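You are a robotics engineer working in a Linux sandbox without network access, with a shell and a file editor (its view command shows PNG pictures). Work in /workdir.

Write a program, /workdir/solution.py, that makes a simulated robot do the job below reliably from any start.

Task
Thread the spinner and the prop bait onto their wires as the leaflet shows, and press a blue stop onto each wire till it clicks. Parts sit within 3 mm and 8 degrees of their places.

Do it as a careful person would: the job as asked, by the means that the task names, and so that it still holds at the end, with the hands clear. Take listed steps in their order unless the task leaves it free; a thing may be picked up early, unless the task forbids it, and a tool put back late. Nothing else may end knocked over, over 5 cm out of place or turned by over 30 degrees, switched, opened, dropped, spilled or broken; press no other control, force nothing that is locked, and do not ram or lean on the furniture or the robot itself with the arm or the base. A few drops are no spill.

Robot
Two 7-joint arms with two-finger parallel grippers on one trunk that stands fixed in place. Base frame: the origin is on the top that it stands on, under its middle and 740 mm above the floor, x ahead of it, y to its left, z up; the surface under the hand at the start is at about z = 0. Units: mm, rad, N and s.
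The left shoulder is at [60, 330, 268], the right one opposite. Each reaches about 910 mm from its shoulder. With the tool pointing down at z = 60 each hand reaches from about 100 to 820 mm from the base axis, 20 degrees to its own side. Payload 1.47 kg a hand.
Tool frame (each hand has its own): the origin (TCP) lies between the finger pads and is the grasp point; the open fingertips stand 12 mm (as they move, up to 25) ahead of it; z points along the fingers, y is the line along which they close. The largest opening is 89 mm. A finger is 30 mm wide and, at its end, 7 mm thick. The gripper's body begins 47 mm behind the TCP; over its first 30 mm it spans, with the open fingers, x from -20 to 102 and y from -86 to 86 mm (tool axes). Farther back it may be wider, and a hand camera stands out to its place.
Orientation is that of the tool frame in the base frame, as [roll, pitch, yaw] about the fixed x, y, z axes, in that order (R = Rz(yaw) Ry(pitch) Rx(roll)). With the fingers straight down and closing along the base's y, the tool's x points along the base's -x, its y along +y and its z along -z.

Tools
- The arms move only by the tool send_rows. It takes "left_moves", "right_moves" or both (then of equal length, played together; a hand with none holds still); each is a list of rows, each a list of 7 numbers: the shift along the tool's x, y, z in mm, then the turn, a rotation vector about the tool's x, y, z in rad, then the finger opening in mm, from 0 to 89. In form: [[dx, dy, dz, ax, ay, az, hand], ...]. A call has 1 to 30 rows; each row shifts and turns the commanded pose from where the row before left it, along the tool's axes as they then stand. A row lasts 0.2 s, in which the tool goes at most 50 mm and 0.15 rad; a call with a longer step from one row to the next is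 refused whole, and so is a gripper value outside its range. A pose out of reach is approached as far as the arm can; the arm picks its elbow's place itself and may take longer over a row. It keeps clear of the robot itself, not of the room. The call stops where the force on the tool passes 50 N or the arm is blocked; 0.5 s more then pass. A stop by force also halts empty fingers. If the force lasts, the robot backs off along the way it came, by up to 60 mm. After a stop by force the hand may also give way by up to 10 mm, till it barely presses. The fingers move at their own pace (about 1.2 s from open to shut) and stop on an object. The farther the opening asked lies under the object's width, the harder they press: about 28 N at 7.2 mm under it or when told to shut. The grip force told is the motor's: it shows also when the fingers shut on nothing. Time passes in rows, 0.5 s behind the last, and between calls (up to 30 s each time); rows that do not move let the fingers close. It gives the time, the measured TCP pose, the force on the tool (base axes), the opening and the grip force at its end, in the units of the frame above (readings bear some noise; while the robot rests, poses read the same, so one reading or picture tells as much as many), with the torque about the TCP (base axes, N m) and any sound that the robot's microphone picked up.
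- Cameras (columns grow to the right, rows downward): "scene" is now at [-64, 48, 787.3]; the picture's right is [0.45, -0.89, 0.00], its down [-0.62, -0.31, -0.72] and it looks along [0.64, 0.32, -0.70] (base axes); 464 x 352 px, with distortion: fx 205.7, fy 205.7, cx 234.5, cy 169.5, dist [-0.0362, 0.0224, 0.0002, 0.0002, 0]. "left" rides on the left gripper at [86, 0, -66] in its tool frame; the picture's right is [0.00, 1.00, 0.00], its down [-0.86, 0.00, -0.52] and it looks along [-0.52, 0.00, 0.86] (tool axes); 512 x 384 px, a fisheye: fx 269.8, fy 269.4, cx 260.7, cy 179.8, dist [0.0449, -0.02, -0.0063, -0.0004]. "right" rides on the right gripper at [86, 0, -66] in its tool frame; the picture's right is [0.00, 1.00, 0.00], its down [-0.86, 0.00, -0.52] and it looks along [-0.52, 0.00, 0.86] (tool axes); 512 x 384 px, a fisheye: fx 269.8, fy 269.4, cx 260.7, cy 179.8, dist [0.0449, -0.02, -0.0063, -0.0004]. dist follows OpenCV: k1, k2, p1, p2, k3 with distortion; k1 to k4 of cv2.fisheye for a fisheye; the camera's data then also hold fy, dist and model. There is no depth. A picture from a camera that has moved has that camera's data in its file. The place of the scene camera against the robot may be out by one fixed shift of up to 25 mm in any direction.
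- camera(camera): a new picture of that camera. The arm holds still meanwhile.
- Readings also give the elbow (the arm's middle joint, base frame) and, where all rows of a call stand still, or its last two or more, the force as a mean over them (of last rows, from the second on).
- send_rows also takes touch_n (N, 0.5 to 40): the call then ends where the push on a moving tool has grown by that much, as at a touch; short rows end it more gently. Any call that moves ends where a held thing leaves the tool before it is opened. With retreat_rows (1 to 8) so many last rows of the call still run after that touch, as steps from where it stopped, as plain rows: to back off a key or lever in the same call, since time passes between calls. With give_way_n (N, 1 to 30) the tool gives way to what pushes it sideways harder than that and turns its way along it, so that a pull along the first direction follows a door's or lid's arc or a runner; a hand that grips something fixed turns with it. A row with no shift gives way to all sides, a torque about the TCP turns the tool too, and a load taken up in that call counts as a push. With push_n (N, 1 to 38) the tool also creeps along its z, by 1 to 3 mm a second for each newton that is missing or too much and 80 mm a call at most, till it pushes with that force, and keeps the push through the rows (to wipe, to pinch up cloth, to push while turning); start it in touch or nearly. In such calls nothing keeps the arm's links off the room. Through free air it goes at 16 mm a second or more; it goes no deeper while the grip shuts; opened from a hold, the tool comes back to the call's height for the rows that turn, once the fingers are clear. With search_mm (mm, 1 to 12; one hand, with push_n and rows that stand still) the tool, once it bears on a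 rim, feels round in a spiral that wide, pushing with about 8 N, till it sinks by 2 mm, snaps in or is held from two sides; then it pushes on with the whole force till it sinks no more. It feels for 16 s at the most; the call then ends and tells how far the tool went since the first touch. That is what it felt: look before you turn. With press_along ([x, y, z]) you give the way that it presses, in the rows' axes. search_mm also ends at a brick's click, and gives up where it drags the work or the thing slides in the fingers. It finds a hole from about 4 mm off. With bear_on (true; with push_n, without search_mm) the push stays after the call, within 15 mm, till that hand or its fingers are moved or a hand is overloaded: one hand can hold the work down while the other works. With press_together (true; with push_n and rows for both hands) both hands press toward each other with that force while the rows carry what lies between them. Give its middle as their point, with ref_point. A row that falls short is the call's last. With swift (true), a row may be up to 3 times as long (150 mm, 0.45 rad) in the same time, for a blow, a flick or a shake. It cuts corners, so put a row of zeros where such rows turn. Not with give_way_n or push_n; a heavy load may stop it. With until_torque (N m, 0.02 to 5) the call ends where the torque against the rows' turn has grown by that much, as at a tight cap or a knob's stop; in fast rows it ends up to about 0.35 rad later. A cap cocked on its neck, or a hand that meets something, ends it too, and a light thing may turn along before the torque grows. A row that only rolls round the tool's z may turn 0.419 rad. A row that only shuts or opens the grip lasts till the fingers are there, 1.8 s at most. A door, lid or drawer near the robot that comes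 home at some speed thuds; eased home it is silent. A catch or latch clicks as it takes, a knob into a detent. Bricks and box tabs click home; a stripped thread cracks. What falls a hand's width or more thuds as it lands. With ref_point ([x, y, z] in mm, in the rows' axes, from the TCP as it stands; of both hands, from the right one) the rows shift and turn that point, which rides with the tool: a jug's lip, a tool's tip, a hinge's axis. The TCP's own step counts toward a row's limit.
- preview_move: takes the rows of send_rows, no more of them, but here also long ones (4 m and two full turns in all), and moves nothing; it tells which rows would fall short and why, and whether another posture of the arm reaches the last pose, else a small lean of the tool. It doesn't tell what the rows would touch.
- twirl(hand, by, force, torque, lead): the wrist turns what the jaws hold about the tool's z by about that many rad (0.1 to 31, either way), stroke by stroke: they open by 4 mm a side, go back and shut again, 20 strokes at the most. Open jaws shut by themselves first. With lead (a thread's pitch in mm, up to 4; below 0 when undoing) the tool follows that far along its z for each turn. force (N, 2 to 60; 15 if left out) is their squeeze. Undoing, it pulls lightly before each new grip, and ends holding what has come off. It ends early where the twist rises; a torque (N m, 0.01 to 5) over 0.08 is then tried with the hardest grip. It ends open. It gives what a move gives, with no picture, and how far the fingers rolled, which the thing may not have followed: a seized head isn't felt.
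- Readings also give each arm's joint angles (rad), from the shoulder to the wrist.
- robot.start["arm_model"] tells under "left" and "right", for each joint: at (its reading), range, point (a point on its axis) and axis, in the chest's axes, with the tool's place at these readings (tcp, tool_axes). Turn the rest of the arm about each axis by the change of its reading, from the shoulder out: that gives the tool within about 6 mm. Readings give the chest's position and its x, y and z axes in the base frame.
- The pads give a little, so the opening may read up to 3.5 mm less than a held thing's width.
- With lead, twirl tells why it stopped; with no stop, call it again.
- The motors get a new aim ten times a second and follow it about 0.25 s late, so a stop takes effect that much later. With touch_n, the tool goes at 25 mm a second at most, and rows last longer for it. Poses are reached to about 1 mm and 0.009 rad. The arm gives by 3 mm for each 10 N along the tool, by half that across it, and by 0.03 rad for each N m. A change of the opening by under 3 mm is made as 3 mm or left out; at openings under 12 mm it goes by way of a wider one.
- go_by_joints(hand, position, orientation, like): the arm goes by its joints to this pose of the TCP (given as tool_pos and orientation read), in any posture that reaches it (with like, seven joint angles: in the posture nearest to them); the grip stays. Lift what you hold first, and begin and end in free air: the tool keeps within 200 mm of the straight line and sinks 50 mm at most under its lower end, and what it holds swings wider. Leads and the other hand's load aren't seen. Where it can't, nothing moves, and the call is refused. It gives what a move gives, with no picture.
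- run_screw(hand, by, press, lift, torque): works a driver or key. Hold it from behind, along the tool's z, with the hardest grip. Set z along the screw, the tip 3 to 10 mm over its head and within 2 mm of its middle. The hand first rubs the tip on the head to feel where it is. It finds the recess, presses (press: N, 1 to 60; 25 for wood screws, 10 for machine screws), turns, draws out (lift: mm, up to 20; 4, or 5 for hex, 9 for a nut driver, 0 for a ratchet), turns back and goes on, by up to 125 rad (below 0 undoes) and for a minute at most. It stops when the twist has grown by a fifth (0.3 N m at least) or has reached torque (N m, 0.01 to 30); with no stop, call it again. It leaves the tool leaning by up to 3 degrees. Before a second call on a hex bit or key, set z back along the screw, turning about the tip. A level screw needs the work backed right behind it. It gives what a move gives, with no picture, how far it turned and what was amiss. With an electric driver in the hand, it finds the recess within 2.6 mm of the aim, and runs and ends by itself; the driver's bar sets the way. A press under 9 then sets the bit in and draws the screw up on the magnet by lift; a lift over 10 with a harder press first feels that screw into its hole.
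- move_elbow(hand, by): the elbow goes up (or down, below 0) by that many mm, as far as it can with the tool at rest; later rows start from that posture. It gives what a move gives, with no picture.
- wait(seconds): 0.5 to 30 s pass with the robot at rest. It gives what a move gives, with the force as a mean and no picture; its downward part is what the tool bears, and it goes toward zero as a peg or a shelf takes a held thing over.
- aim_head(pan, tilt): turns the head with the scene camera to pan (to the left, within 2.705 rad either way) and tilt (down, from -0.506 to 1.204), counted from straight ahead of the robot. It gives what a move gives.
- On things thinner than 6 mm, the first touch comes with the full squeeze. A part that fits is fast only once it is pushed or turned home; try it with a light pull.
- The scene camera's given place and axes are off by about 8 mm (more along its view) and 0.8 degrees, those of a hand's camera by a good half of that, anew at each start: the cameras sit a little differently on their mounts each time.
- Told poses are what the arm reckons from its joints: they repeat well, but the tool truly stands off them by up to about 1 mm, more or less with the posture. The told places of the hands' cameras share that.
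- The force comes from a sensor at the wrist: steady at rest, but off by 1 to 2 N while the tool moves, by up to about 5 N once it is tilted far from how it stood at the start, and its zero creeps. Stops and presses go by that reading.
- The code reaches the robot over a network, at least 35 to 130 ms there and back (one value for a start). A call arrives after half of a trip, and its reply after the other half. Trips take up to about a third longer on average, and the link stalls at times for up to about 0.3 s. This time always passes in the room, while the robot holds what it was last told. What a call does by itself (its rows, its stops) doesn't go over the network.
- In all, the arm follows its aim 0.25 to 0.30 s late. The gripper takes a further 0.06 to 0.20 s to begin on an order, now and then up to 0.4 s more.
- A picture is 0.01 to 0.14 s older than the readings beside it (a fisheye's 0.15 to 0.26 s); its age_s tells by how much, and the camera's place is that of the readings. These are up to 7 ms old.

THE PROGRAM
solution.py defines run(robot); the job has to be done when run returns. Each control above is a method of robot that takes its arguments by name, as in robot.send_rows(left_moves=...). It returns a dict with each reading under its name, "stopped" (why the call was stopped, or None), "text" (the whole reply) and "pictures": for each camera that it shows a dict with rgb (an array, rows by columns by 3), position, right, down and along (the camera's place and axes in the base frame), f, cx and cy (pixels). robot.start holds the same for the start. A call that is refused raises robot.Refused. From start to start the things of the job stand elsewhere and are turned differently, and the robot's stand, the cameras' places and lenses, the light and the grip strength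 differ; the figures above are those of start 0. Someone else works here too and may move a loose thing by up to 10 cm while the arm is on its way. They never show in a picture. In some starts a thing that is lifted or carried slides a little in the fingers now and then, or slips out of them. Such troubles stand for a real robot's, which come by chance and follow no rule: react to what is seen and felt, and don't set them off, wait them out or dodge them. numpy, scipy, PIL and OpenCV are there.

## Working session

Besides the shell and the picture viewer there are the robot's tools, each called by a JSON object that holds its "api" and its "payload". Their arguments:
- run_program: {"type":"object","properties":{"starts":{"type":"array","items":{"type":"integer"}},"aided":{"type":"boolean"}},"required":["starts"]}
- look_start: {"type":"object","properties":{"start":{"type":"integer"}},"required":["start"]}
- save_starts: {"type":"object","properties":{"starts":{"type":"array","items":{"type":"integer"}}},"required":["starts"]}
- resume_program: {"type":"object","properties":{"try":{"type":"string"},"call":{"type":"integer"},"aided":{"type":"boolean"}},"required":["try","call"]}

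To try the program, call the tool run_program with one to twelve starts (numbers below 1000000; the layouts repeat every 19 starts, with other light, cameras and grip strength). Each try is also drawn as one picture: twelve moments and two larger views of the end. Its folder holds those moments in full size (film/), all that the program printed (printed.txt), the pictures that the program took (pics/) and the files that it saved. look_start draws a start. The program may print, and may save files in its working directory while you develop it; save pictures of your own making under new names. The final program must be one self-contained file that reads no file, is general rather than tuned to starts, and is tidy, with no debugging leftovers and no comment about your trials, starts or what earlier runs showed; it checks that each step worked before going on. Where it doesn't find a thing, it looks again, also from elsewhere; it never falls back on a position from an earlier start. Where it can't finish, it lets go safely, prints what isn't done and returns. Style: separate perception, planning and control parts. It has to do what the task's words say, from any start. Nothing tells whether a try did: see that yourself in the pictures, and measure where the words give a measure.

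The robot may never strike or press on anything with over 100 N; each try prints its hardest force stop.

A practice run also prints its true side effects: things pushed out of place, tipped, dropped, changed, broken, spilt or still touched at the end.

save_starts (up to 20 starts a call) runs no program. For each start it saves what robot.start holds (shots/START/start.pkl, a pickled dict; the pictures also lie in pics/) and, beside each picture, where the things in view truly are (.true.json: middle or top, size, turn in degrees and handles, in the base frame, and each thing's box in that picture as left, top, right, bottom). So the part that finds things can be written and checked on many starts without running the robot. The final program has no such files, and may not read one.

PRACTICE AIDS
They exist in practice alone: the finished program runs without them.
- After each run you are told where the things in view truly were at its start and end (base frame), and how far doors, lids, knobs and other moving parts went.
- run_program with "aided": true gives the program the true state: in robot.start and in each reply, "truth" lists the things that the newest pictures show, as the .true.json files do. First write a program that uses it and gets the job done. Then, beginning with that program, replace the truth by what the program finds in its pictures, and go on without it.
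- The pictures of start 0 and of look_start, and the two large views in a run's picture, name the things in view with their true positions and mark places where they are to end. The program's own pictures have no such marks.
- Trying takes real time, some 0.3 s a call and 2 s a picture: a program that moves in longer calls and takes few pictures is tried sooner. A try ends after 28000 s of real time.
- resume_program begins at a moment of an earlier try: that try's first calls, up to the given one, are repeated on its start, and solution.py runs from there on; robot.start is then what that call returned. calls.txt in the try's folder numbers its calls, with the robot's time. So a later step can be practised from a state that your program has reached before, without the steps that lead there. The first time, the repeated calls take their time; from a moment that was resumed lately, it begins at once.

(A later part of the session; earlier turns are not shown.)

View /workdir/tmp/a.png

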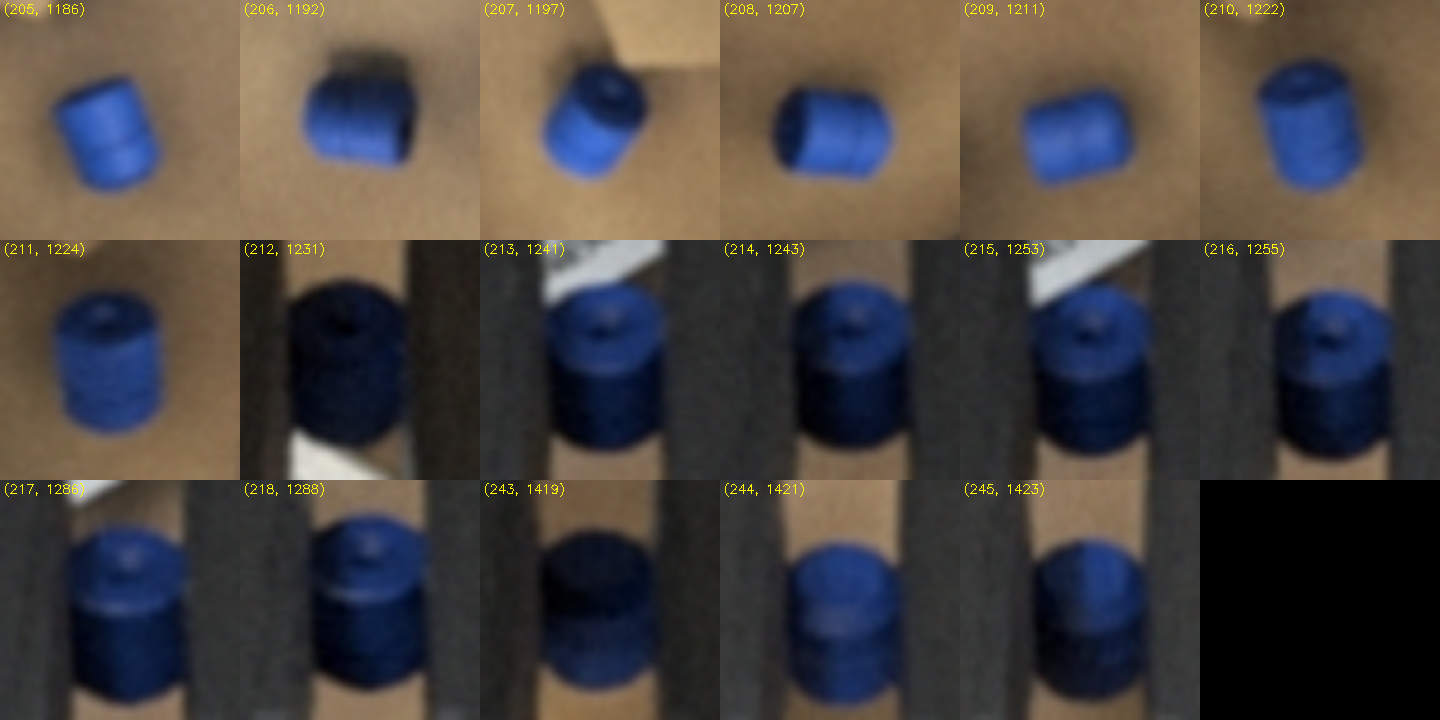

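```bash
cd /workdir; ls; wc -l src/*.py; cat solution.py; ls tmp | head -150; cat src/h_find.py
```

```text
__pycache__
build.py
datalib.py
dev.py
dset.py
explib.py
final.py
hooks.py
mont.py
mont2.py
pics
rl.py
runs
shots
solution.py
src
start0
tmp
tools_truth.py
view.py
   124 src/a_geometry.py
    26 src/b_camera.py
    58 src/c_hand.py
   152 src/d_things.py
   195 src/d_zfixtures.py
   186 src/e_view.py
   234 src/f_fit.py
    59 src/g_plan.py
   473 src/h_find.py
    89 src/k_kinematics.py
    66 src/l_space.py
   567 src/m_planner.py
   123 src/p_arm.py
   596 src/q_job.py
  2948 total
exec(open('/workdir/dev.py').read())
_main=run
if os.path.exists('/workdir/tmp/EXP'): exec(open('/workdir/tmp/EXP').read())
def run(robot): dev_run(robot,_main)
D60.pkl
NUDGE
RESUME
a.png
b.png
blk.sh
body.py
c1.py
c2.py
c3.py
c4.py
c5.py
cal1.py
cal2.py
calls.py
drops.py
e1.py
e2.py
e3.py
e4.py
e5.py
e6.py
e7.py
e70.py
e8.py
e9.py
ed.py
ev.sh
f1.py
f2.py
f3.py
l0.png
l1.png
l2.png
l3.png
l4.png
l5.png
links.py
m1.py
m2.py
m3.py
mc.py
mc_a.txt
mc_a0.txt
mc_b.txt
mc_b0.txt
mcmap.py
mounts.pkl
mounts2.pkl
nat.py
o1
o1.txt
o2
o2.txt
p1.py
pin1.py
pl1.py
pl2.py
pl_a.txt
pl_b.txt
pl_old.txt
ref.py
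refu.py
rims_a.pkl
rims_b.pkl
s1.py
s2.py
s3.py
s4.py
s5.py
slide.py
solution_main.py
src_021
src_022
src_023
src_030
src_039
src_before31
t1.py
t10.py
t10b.py
t2.py
t20.py
t21.py
t22.py
t23.py
t24.py
t3.py
t30.py
t31.py
t32.py
t33.py
t34.py
t35.py
t36.py
t37.py
t38.py
t39.py
t4.py
t40.py
t41.py
t42.py
t5.py
t50.py
t51.py
t52.py
t53.py
t54.py
t55.py
t56.py
t57.py
t6.py
t60.py
t61.py
t62.py
t63.py
t64.py
t65.py
t66.py
t7.py
t70.py
t71.py
t72.py
t73.py
t74.py
t75.py
t76.py
t77.py
t78.py
t79.py
t8.py
t80.py
t81.py
t9.py
v1.py
v10.py
v2.py
v20.py
v3.py
v4.py
v5.py
v6.py
v7.py
v8.py
v9.py
w1.py
w2.py
why.py
yaw.py
yaws.pkl


FAINT_BELIEF, LEAST_BELIEF, FIRM_BELIEF = 0.45, 0.68, 0.85
RESTING_HEIGHT = 48.0       # the middle of a loose part lies lower, unless the part hangs on a wire


def trace(image, view, points, directions, reach, ridge=False):
    """Looks across lines for a rising edge, or for a thin line. Gives the pixels found, the normals, the contrast."""
    pixels = view.project(points)
    tangents = unit(view.project(points + 0.1 * directions) - pixels)
    normals = np.stack([-tangents[:, 1], tangents[:, 0]], 1)
    across = np.arange(-reach - 3.5, reach + 3.6, 0.25)
    lines = pixels[:, None] + across[:, None] * normals[:, None]
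    profiles = np.mean([sample(image, lines + along * tangents[:, None]) for along in (-1, 0, 1)], 0)
    if ridge:
        left, middle, right = profiles[:, :-24], profiles[:, 12:-12], profiles[:, 24:]
        response = np.linalg.norm(middle - (left + right) / 2, axis=-1) - 0.5 * np.linalg.norm(left - right, axis=-1)
    else:
        response = 4 * ndimage.gaussian_filter1d(profiles, 2, axis=1, order=1)[:, 12:-12]
    rows, peak = np.arange(len(points)), response.argmax(1)
    inner = np.clip(peak, 1, response.shape[1] - 2)
    a, b, c = (response[rows, inner + k] for k in (-1, 0, 1))
    offset = across[12:-12][inner] + 0.25 * np.clip((a - c) / (2 * (a - 2 * b + c) - 1e-9), -1, 1)
    return pixels + normals * offset[:, None], normals, np.where(peak == inner, b, 0)


@dataclass
class Trace:
    """Model points, in the holder's frame or the tool's, with where one view shows their lines to be."""
    view: View
    points: np.ndarray
    pixels: np.ndarray
    normals: np.ndarray
    doubt: float
    on_hand: bool = False

    def misfit(self, holder_pose, mount):
        seat = mount.inverse() if self.on_hand else (self.view.tool @ mount).inverse() @ holder_pose
        return ((self.view.lens.project(seat.apply(self.points)) - self.pixels) * self.normals).sum(1) / self.doubt


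def trace_fingers(view, reach):
    points, directions = finger_outline(view.opening)
    pixels, normals, contrast = trace(view.grey, view, view.tool.apply(points), directions @ view.tool.R.T, reach)
    good = contrast > 6
    return Trace(view, points[good], pixels[good], normals[good], 0.35, on_hand=True)


def trace_plate(view, holder, reach):
    """The edges of the plate's top, where its grey gives way to the wood that its sides mirror."""
    points, directions = [], []
    for axis, side in itertools.product((0, 1), (1, -1)):
        out = np.eye(3)[axis] * side
        along = np.cross(UP, out)
        spread = np.arange(6 - holder.HALF[1 - axis], holder.HALF[1 - axis] - 5, 6.0)
        points.append(out * holder.HALF[axis] + holder.TOP * UP + np.outer(spread, along))
        directions.append(np.tile(along, (len(spread), 1)))
    points, directions = np.vstack(points), np.vstack(directions)
    world = holder.pose.apply(points)
    pixels, normals, contrast = trace(view.warmth, view, world, directions @ holder.pose.R.T, reach)
    good = (contrast > 3) & (sample(view.clear, pixels + 4 * normals) * sample(view.clear, pixels - 4 * normals) > 0.9)
    good &= sample(view.member("plain"), pixels - 3 * normals) > 0.6
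    return Trace(view, points[good], pixels[good], normals[good], 0.9)


def trace_wire(view, holder, wire, bare_from, reach):
    world = holder.on_wire(wire, np.arange(wire.tip - 2, bare_from + 6, -3.0))
    if len(world):
        steps = np.linalg.norm(view.project(world + UP) - view.project(world), axis=1)
        world = world[view.sees(world) & (steps > 0.22)]
    if not len(world):
        return Trace(view, np.zeros((0, 3)), np.zeros((0, 2)), np.zeros((0, 2)), 1.0)
    pixels, normals, contrast = trace(view.rgb, view, world, np.tile(UP, (len(world), 1)), reach, ridge=True)
    good = (contrast > 9) & (sample(view.clear, pixels + 4 * normals) * sample(view.clear, pixels - 4 * normals) > 0.9)
    return Trace(view, holder.pose.local(world[good]), pixels[good], normals[good], 0.45)


def adjust(traces, holder, mount, mount_doubt):
    """Fits the holder's place, and the camera's seat within its doubt, to the traces."""
    def poses(x):
        return (holder.pose @ flat_pose(x[:2], x[2] / 100), mount @ Pose(x[3:6], turn(x[6:] / 1000)))

    def residuals(x):
        return np.concatenate([line.misfit(*poses(x)) for line in traces] + [x / np.append([9, 9, 9], mount_doubt)])

    fit = least_squares(residuals, np.zeros(9), loss="cauchy", f_scale=1.5, max_nfev=25)
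    holder_pose, mount = poses(fit.x)
    return Holder(holder_pose), mount, int((np.abs(fit.fun[:-9]) < 1.5).sum())


def seat_camera(eye, finger_views):
    """Finds where the camera sits from the fingers that it sees."""
    nowhere = Holder(flat_pose((0, 0), 0))
    start = eye.mount

    def edginess(shift):
        eye.mount = start @ Pose(np.array(shift, float), np.eye(3))
        return sum(np.minimum(trace(view.grey, view, view.tool.apply(finger_outline(view.opening)[0]),
                                    finger_outline(view.opening)[1] @ view.tool.R.T, 2.5)[2], 15).sum()
                   for view in finger_views)

    shift = max(itertools.product(range(-10, 11, 2), range(-10, 11, 2), range(-18, 19, 6)), key=edginess)
    eye.mount = start @ Pose(np.array(shift, float), np.eye(3))
    for reach in (5, 3, 2):
        _, eye.mount, _ = adjust([trace_fingers(view, reach) for view in finger_views], nowhere, eye.mount,
                                 [8, 8, 12, 9, 9, 9])


def measure_holder(scene, views, finger_views=()):
    """Fits the holder to its edges and wires, and with views of the fingers the camera's seat as well.

    Gives the holder and the number of points that bear it out."""
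    holder, eye, support = scene.holder, views[0].eye, 0
    for reach in (6, 3, 2):
        traces = [trace_plate(view, holder, reach) for view in views]
        if reach < 6:
            traces += [trace_wire(view, holder, wire, scene.stack_top(wire), reach + 0.5)
                       for view in views for wire in WIRES]
        traces += [trace_fingers(view, 2) for view in finger_views]
        holder, mount, support = adjust(traces, holder, eye.mount, [6, 6, 6, 12, 12, 12] if finger_views else [1e-3] * 6)
        if finger_views:
            eye.mount = mount
    return holder, support


def find_holder(plan, yaws):
    """The plate is a grey oblong in the wood, with two dark clamps. Which end is which is left open."""
    plain = plan.layer(lambda view: view.member("plain"), Holder.TOP)
    x, y = Holder.HALF
    terms = [(1.0, rim_boxes(x - 8, y - 8, 0, 8)), (0.5, [(-x, x, -y, y)]), (-1.0, rim_boxes(x, y, 2, 10))]
    score, pose = plan.placements([(plain, terms)], yaws)[0]
    return Holder(pose) if score > 0.95 else None


def orient_holder(holder, views):
    """Turns the holder so that the labels lie toward its -y, and the wire that stands higher toward its x."""
    def evidence(pose):
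        labels = pose.apply(np.vstack([grid_points(np.arange(x - 20, x + 20), np.arange(-32, -25), [Holder.TOP])
                                       for x in (-50, 50)]))
        stub = Holder(pose).on_wire(PROP_BAIT, np.arange(SPINNER.tip + 3, PROP_BAIT.tip - 1, 2.0))
        ink = [sample(view.ink, view.project(labels)).mean() for view in views if view.sees(labels).mean() > 0.9]
        line = [np.minimum(trace(view.rgb, view, stub, np.tile(UP, (len(stub), 1)), 1.5, True)[2], 20).mean()
                for view in views if view.sees(stub).all()]
        return np.median(ink or [0]) / 0.3, np.median(line or [0]) / 40

    turned = holder.pose @ flat_pose((0, 0), math.pi)
    return Holder(max((holder.pose, turned), key=lambda pose: sum(evidence(pose))))


def find_boards(plan):
    """Boards are lighter than the bench and cast a shadow on it. Gives the job's own, and another job's."""
    def relief(view):
        fine = np.clip(view.light - cv2.GaussianBlur(view.light, (0, 0), 6), -0.08, 0.08)
        return fine * (1 - cv2.dilate(view.member("plain"), disc(5)))

    def oblongs(half, count):
        terms = [(sign / 2, rim_boxes(*half, *band)[pair]) for sign, band in ((1, (-6, 0)), (-1, (0, 6)))
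                 for pair in (slice(0, 2), slice(2, 4))]
        found = plan.placements([(layer, terms)], np.arange(0, math.pi, 0.025), count, (230, 115))
        return [pose for score, pose in found if score > 0.05]

    layer, boards = plan.layer(relief, Board.TOP), []
    for pose in oblongs(Board.HALF, 2):
        choices = [Board(pose @ flat_pose((0, 0), yaw), pins) for yaw in (0, math.pi) for pins in Board.PATTERNS]
        boards.append(max(choices, key=lambda board: pin_evidence(board, plan.views)))
        layer[boards[-1].covers(np.dstack([plan.places, layer]), 10)] = 0
    return boards, next((OtherBoard(pose) for pose in oblongs(OtherBoard.HALF, 1)), None)


def pin_evidence(board, views):
    total = 0.0
    for place in board.pin_places(Board.TOP + 4):
        dots = [sample(cv2.dilate(view.ink, disc(7)), view.project(place)) for view in views if view.sees(place)]
        total += min(0.3, np.median(dots or [0.1])) - 0.1
    return total


def find_leaflet(plan):
    """The leaflet's front edge parts the wood from paper with print on it."""
    plain = plan.layer(lambda view: view.member("plain"), 0)
    wood = plan.layer(lambda view: ramp(np.linalg.norm(view.chroma - WOOD_CHROMA, axis=2), 0.07, 0.04), 0)
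    ink = plan.layer(lambda view: view.ink * view.member("plain"), 0)
    w = Leaflet.HALF_WIDTH
    pattern = [(plain, [(1.0, [(-w, w, 0, 12)])]),
               (wood, [(1.0, [(-w, w, -12, 0)]), (0.3, [(-w - 20, -w, 0, 10), (w, w + 20, 0, 10)])]),
               (np.minimum(cv2.blur(ink, (15, 15)), 0.05), [(12.0, [(-w, w, 30, 110)])])]
    score, pose = plan.placements(pattern, np.arange(0, 2 * math.pi, 0.03))[0]
    return Leaflet(pose) if score > 2.15 else None


def find_cloth(plan):
    """Points over any broad heap of blue cloth."""
    heap = cv2.morphologyEx((plan.layer(lambda view: view.member("blue"), 40) > 0.35).astype(np.uint8),
                            cv2.MORPH_OPEN, disc(40 / plan.cell))
    places = plan.places[::2, ::2][heap[::2, ::2] > 0]
    return np.vstack([np.column_stack([places, np.full(len(places), z)]) for z in (45, 90)])


def find_scene(views, finger_views):
    """All but the parts; None if the holder is not in the views. Also refines the camera's seat."""
    centre = np.mean([view.camera.p for view in views], 0) + [40, 0, 0]
    fine, coarse = Plan(views, centre, 440, 2.0), Plan(views, centre, 440, 3.0)
    holder = find_holder(fine, np.arange(0, math.pi, 0.04))
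    if holder is None:
        return None
    scene = Scene(holder, [], None, find_leaflet(coarse), find_cloth(coarse))
    scene.holder = orient_holder(measure_holder(scene, views)[0], views)
    scene.holder = measure_holder(scene, views, finger_views)[0]
    scene.boards, scene.other_board = find_boards(fine)
    return scene


def find_holder_again(scene, views):
    """The holder where it was or, if it has been moved, near by; None if the views do not show it."""
    if not views:
        return None
    holder, support = measure_holder(scene, views)
    DBG('support', support)
    if support < 45:
        found = find_holder(Plan(views, scene.holder.pose.p, 220, 2.0), scene.holder.yaw + np.arange(-1.5, 1.5, 0.04))
        if found:
            holder, support = measure_holder(replace(scene, holder=found), views)
    return holder if support >= 45 else None


def sights(kind, views, scene):
    """The views as they tell this kind of part from its ground, each with a mask of where it cannot."""
    holder, threaded, pairs = scene.holder, [part.pose.apply(part.kind.outline) for part in scene.threaded()], []
    for view in views:
        hidden = cv2.dilate(view.outline_mask(threaded), disc(5))
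        if kind.colour == "plain":
            top = view.shadow([holder.plate(-2.0)]) * (1 - cv2.dilate(view.outline_mask(holder.fittings), disc(3)))
            faces = [holder.plate(1.5, z) for z in (0, holder.TOP / 2, holder.TOP)]
            grey = np.maximum(view.shadow(faces + (scene.leaflet.faces if scene.leaflet else [])),
                              view.outline_mask(holder.fittings))
            view, hidden = view.against(top), np.maximum(hidden, grey - top)
        pairs.append((view, hidden))
    return pairs


def spots_of(kind, sight, scene):
    """Places where several views agree on a blob of the part's colour and size."""
    views = [view for view, _ in sight]
    maps = [cv2.GaussianBlur(view.member(kind.colour), (0, 0), 1.5) for view in views]
    section = ConvexHull(kind.skin[:, :2]).volume
    spots = []
    for view, hidden in sight:
        mask = view.member(kind.colour) * view.clear * (1 - hidden)
        if scene.leaflet:
            mask *= 1 - view.shadow(scene.leaflet.faces)
        mask = cv2.morphologyEx((mask > 0.5).astype(np.uint8), cv2.MORPH_OPEN, disc(3))
        _, _, stats, centres = cv2.connectedComponentsWithStats(cv2.morphologyEx(mask, cv2.MORPH_CLOSE, disc(3)))
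        for area, pixel in zip(stats[1:, cv2.CC_STAT_AREA], centres[1:]):
            foot = view.on_level(pixel, 0)
            size = area / view.scale(foot) ** 2
            if not 0.15 * section < size < 5 * section or unit(view.camera.p - foot)[2] < 0.5:
                continue
            heights = np.arange(3, RESTING_HEIGHT, 2.0)
            places = np.array([view.on_level(pixel, z) for z in heights])
            seen = np.array([other.sees(places) for other in views])
            shares = np.array([sample(share, other.project(places)) for other, share in zip(views, maps)])
            support = (shares * seen).sum(0) / (seen.sum(0) + 0.3)
            best = np.argmax(support - 0.002 * np.abs(heights - scene.ground(foot) - kind.colour_centre[2]))
            if support[best] > 0.3 and scene.may_hold_parts(places[best]):
                spots.append((support[best] * min(3, seen[:, best].sum()), places[best]))
    kept = []
    for _, place in sorted(spots, key=lambda spot: -spot[0]):
        if all(norm((place - other)[:2]) > 0.5 * kind.radius + 6 for other in kept):
            kept.append(place)
    return kept + spots_on_wires(kind, sight, scene)


def spots_on_wires(kind, sight, scene):
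    """Places over the stacks where the views agree on the part's colour."""
    spots = []
    for wire in WIRES:
        places = scene.holder.on_wire(wire, np.arange(scene.stack_top(wire) + 10, wire.tip + kind.height / 2, 2.0))
        if len(places):
            seen = np.array([sample(view.clear * (1 - hidden), view.project(places)) > 0.9 for view, hidden in sight])
            shares = np.array([sample(view.member(kind.colour), view.project(places)) for view, _ in sight])
            support = ndimage.gaussian_filter1d((shares * seen).sum(0) / (seen.sum(0) + 0.6), kind.height / 8)
            spots += [places[support.argmax()]] * bool(support.max() > 0.4)
    return spots


def patches_of(kind, sight, middle, most):
    """Patches from the views that show this place best."""
    ring = middle + kind.radius * 0.7 * np.array([heading(a) for a in np.arange(0, 6, 0.8)] + [UP * 0])
    shown = [(view.sees(ring).mean(), view, hidden) for view, hidden in sight]
    shown = sorted((entry for entry in shown if entry[0] > 0.5), key=lambda entry: -entry[0] * entry[1].scale(middle))
    patches = [Patch(view, kind, middle, hidden) for _, view, hidden in shown[:most]]
    return [patch for patch in patches if len(patch.pixels) > 20]


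def belief(part, scene):
    """How well a fit bears out that this is the part, and that it rests on the bench or on what the job uses."""
    if scene.caught_on(part):
        return part.match / part.kind.usual_match - 0.1
    above = np.percentile(part.skin[:, 2] - scene.ground(part.skin), 1)
    leeway = 12.0 if part.kind is PROPELLER else 4.0
    return float(part.match / part.kind.usual_match - 0.04 * max(0.0, above - leeway, -above - 8))


def fit_part(kind, patches, spot, scene, rounds):
    """The part at a spot by its colour or, as wings may mirror the wood, by its edges."""
    if spot[2] > RESTING_HEIGHT:
        return fit_hanging(kind, patches, spot)
    fit = fit_resting(kind, patches, spot, rounds)
    if kind.winged and belief(fit, scene) < FIRM_BELIEF:
        by_rims = fit_rims(kind, [patch.view for patch in patches], spot, scene.ground(spot))
        if belief(by_rims, scene) > FAINT_BELIEF:
            again = fit_resting(kind, patches, by_rims.pose.apply(kind.colour_centre), rounds)
            fit = again if again.cost < fit.cost else fit
            if len(patches) > 2 and belief(fit, scene) < min(FIRM_BELIEF, belief(by_rims, scene) + 0.1):
                return replace(by_rims, match=min(by_rims.match, 0.98 * FIRM_BELIEF * kind.usual_match))
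    return fit


def find_parts(kinds, views, scene, known=(), least=LEAST_BELIEF):
    """The likeliest parts of these kinds, as many of each as it is listed, apart from those already known."""
    def taken(place, parts):
        return any(cKDTree(part.skin).query(place)[0] < 5 or norm(part.middle - place) < 11 for part in parts)

    fits = []
    for kind in dict.fromkeys(kinds):
        sight = sights(kind, views, scene)
        for place in spots_of(kind, sight, scene):
            patches = [] if taken(place, known) else patches_of(kind, sight, place, 4)
            if patches:
                fits.append(fit_part(kind, patches, place, scene, rounds=3))
    wanted, parts = list(kinds), []
    for fit in sorted(fits, key=lambda fit: -belief(fit, scene)):
        decoys = [decoy for decoy in scene.decoys if decoy.kind is fit.kind and belief(fit, scene) < FIRM_BELIEF]
        if fit.kind in wanted and belief(fit, scene) > least and not taken(fit.middle, parts + decoys + list(known)):
            wanted.remove(fit.kind)
            parts.append(settled(fit, scene))
    return parts


def settled(part, scene):
    """A part that stands nearly straight is set straight, and one that is nearly on a top is set on it."""
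    R, sign = part.pose.R, np.sign(part.axis[2])
    if not any(part.kind.rest_tilts) and angle_between(part.axis, sign * UP) < (0.14 if part.kind.winged else 0.09):
        R = turn_onto(part.axis, sign * UP) @ R
    part = replace(part, pose=Pose(part.middle - R @ part.kind.middle, R))
    lowest = part.skin[:, 2].min()
    above = lowest - scene.ground(part.middle)
    seats = [boss for board in scene.boards for boss in board.bosses_under(part.middle)]
    if not seats or part.kind is not PROPELLER:
        seats.append(0.0)
    above -= min(seats, key=lambda seat: abs(above - seat))
    DBG('settled', part.kind.name, 'above', round(float(above), 1))
    if not -7 < above < (6.5 if part.kind is SKIRT else 4.5):
        above = min(lowest, 0.0)
    return replace(part, pose=part.pose.shifted(-above * UP))


def bears_out(patch, part):
    """Whether this one view shows the part where it is fitted."""
    both, either = patch.agreement(part.pose)
    return both > 0.6 * part.kind.usual_match * either or (
        part.kind.winged and rim_strength(part.kind, part.pose.p[None], part.pose.R[None], [patch.view]).mean() > 0.3)


def find_again(part, views, scene):
    """The part from close by, if the newest view still shows it where it was."""
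    kind, centre = part.kind, part.pose.apply(part.kind.colour_centre)
    sight = sights(kind, views, scene)
    for place in [place for place in spots_of(kind, sight, scene) if norm((place - centre)[:2]) < 9] + [centre]:
        patches = patches_of(kind, sight, place, len(views))
        if patches:
            fit = fit_part(kind, patches, place, scene, rounds=6)
            DBG('again', kind.name, fit.middle, fit.axis, round(belief(fit, scene), 2), len(patches))
            if belief(fit, scene) > LEAST_BELIEF and all(bears_out(patch, fit) for patch in patches if patch.view is sight[-1][0]):
                backward = kind is STOP and bore_evidence(fit, views) < 0
                DBG('bore', round(bore_evidence(fit, views), 2)) if kind is STOP else 0
                return settled(replace(fit, pose=fit.flipped) if backward else fit, scene)
    return None


def bore_evidence(stop, views):
    """Above nil where close views show a stop's bore at its foot and none at its top; below nil if the other way."""
    total, offsets = 0.0, grid_points((-0.8, 0, 0.8), (-0.8, 0, 0.8), [0])[:, None]
    for view, (z, end) in itertools.product(views, ((0, -1), (STOP.height, 1))):
        centre = stop.pose.apply(z * UP)
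        facing = end * stop.axis @ unit(view.camera.p - centre)
        if facing > 0.45 and view.scale(centre) > 0.95 and view.sees(centre):
            ring, hole = (np.log(sample(view.rgb[..., 2], view.project(stop.pose.apply(offsets + circle))) + 4)
                          for circle in (lathe((z, 3.3)), lathe((z, 0.9))))
            total -= end * facing * ((np.percentile(ring, 30, axis=1) - hole.mean(1)).max() - 0.13)
    return total


def outlines_of(shapes, pose, view):
    """Pixels along the outlines of these convex pieces, and the normals there."""
    pixels, normals = [], []
    for shape in shapes:
        hull = cv2.convexHull(view.project(pose.apply(shape)).astype(np.float32))[:, 0]
        for a, b in zip(hull, np.roll(hull, -1, 0)):
            count = max(1, round(norm(b - a)))
            pixels.append(a + np.outer(np.arange(count) + 0.5, b - a) / count)
            normals.append(np.tile(unit(b - a)[::-1] * [1, -1], (count, 1)))
    return np.vstack(pixels), np.vstack(normals)


def contours_of(kind, pose, view):
    """The outlines of a part's pieces, and of the end that faces the camera with its bore."""
    end = 1 if pose.R[:, 2] @ (view.camera.p - pose.apply(kind.middle)) > 0 else -1
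    z = kind.height * (end + 1) / 2
    rim = kind.outline[np.abs(kind.outline[:, 2] - z) < 1e-6]
    shapes = list(kind.pieces) + [mark for mark in kind.marks if kind is SKIRT] + [rim]
    if end in kind.mouths or kind is SKIRT:
        shapes += [lathe((z, MOUTH_RADIUS))] * 2
    return outlines_of(shapes, pose, view)


def find_slide(kind, held, pad, views):
    """How far a held part has slid across the line of sight, in the tool frame."""
    across = frame_along(pad - views[0].eye.mount.p)[:, 0]
    slides = np.arange(-11, 11.1, 0.2)
    score = -0.15 * np.abs(slides) * len(views)
    for view in views:
        pixels, normals = contours_of(kind, view.tool @ held, view)
        shifts = view.project(view.tool.apply(pad + np.outer(slides, across))) - view.project(view.tool.apply(pad))
        score += (edge_strength(view, pixels + shifts[:, None], normals) * np.abs(normals[:, 1])).sum(1)
    score = ndimage.gaussian_filter1d(score, 2.5)
    DBG_SLIDE(kind, slides, score)
    return across * slides[score.argmax()]


def find_yaw(part, views):
    """The turn of a threaded part about its wire, from the edges along its wings or from where its eyes are."""
    kind = part.kind
    poses = [kind.seated_at(part.pose.p, yaw) for yaw in np.arange(0, kind.yaw_period, 0.02)]

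    def edginess(pose):
        total = 0.0
        for view, wing in itertools.product(views, kind.pieces[1:]):
            rim = wing[:24]
            points = pose.apply(rim)
            along = unit(view.project(np.roll(points, -1, 0)) - view.project(np.roll(points, 1, 0)))
            strength = edge_strength(view, view.project(points), along[:, ::-1] * [1, -1])
            total += strength[np.hypot(rim[:, 0], rim[:, 1]) > 10].sum()
        return total

    if kind.winged:
        return Part(kind, max(poses, key=edginess)).yaw
    patches = [Patch(view, kind, part.middle) for view in views]
    guess = min(poses[::4], key=lambda pose: rough_misfit(patches, pose))
    return refine(kind, patches, guess, (1.5, 1.5, 1.5), (0, 0, 0.3)).yaw


def shows(part, views):
    """Whether the part's colour fills its outline and, as grey things may lie behind a grey part, edges run along it."""
    kind, filling, edges = part.kind, [], []
    for view in views:
        patch = Patch(view, kind, part.middle)
        filling.extend(patch.colour[patch.render(part.pose, patch.blur)[0] > 0.9])
        strength = edge_strength(view, *outlines_of(kind.pieces[1:] or kind.pieces, part.pose, view))
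        edges.extend(strength[strength != 0])
    DBG('shows', len(edges), len(filling) and round(float(np.mean(filling)), 2), len(edges) and round(float(np.percentile(edges, 30)), 2))
    return (len(filling) > 30 and len(edges) > 25 and np.mean(filling) > 0.5
            and (kind.colour != "plain" or np.percentile(edges, 30) > 0.25))


def find_on_wire(kind, wire, scene, views):
    """The wire's next part, if the views show it on its seat."""
    part = scene.seated(kind, wire, scene.holder.yaw)
    views = [view for view in views if view.sees(part.middle)]
    if views and kind.yaw_period:
        part = scene.seated(kind, wire, find_yaw(part, views))
    DBG('on wire', kind.name, round(math.degrees(part.yaw)))
    return part if shows(part, views) else None
```

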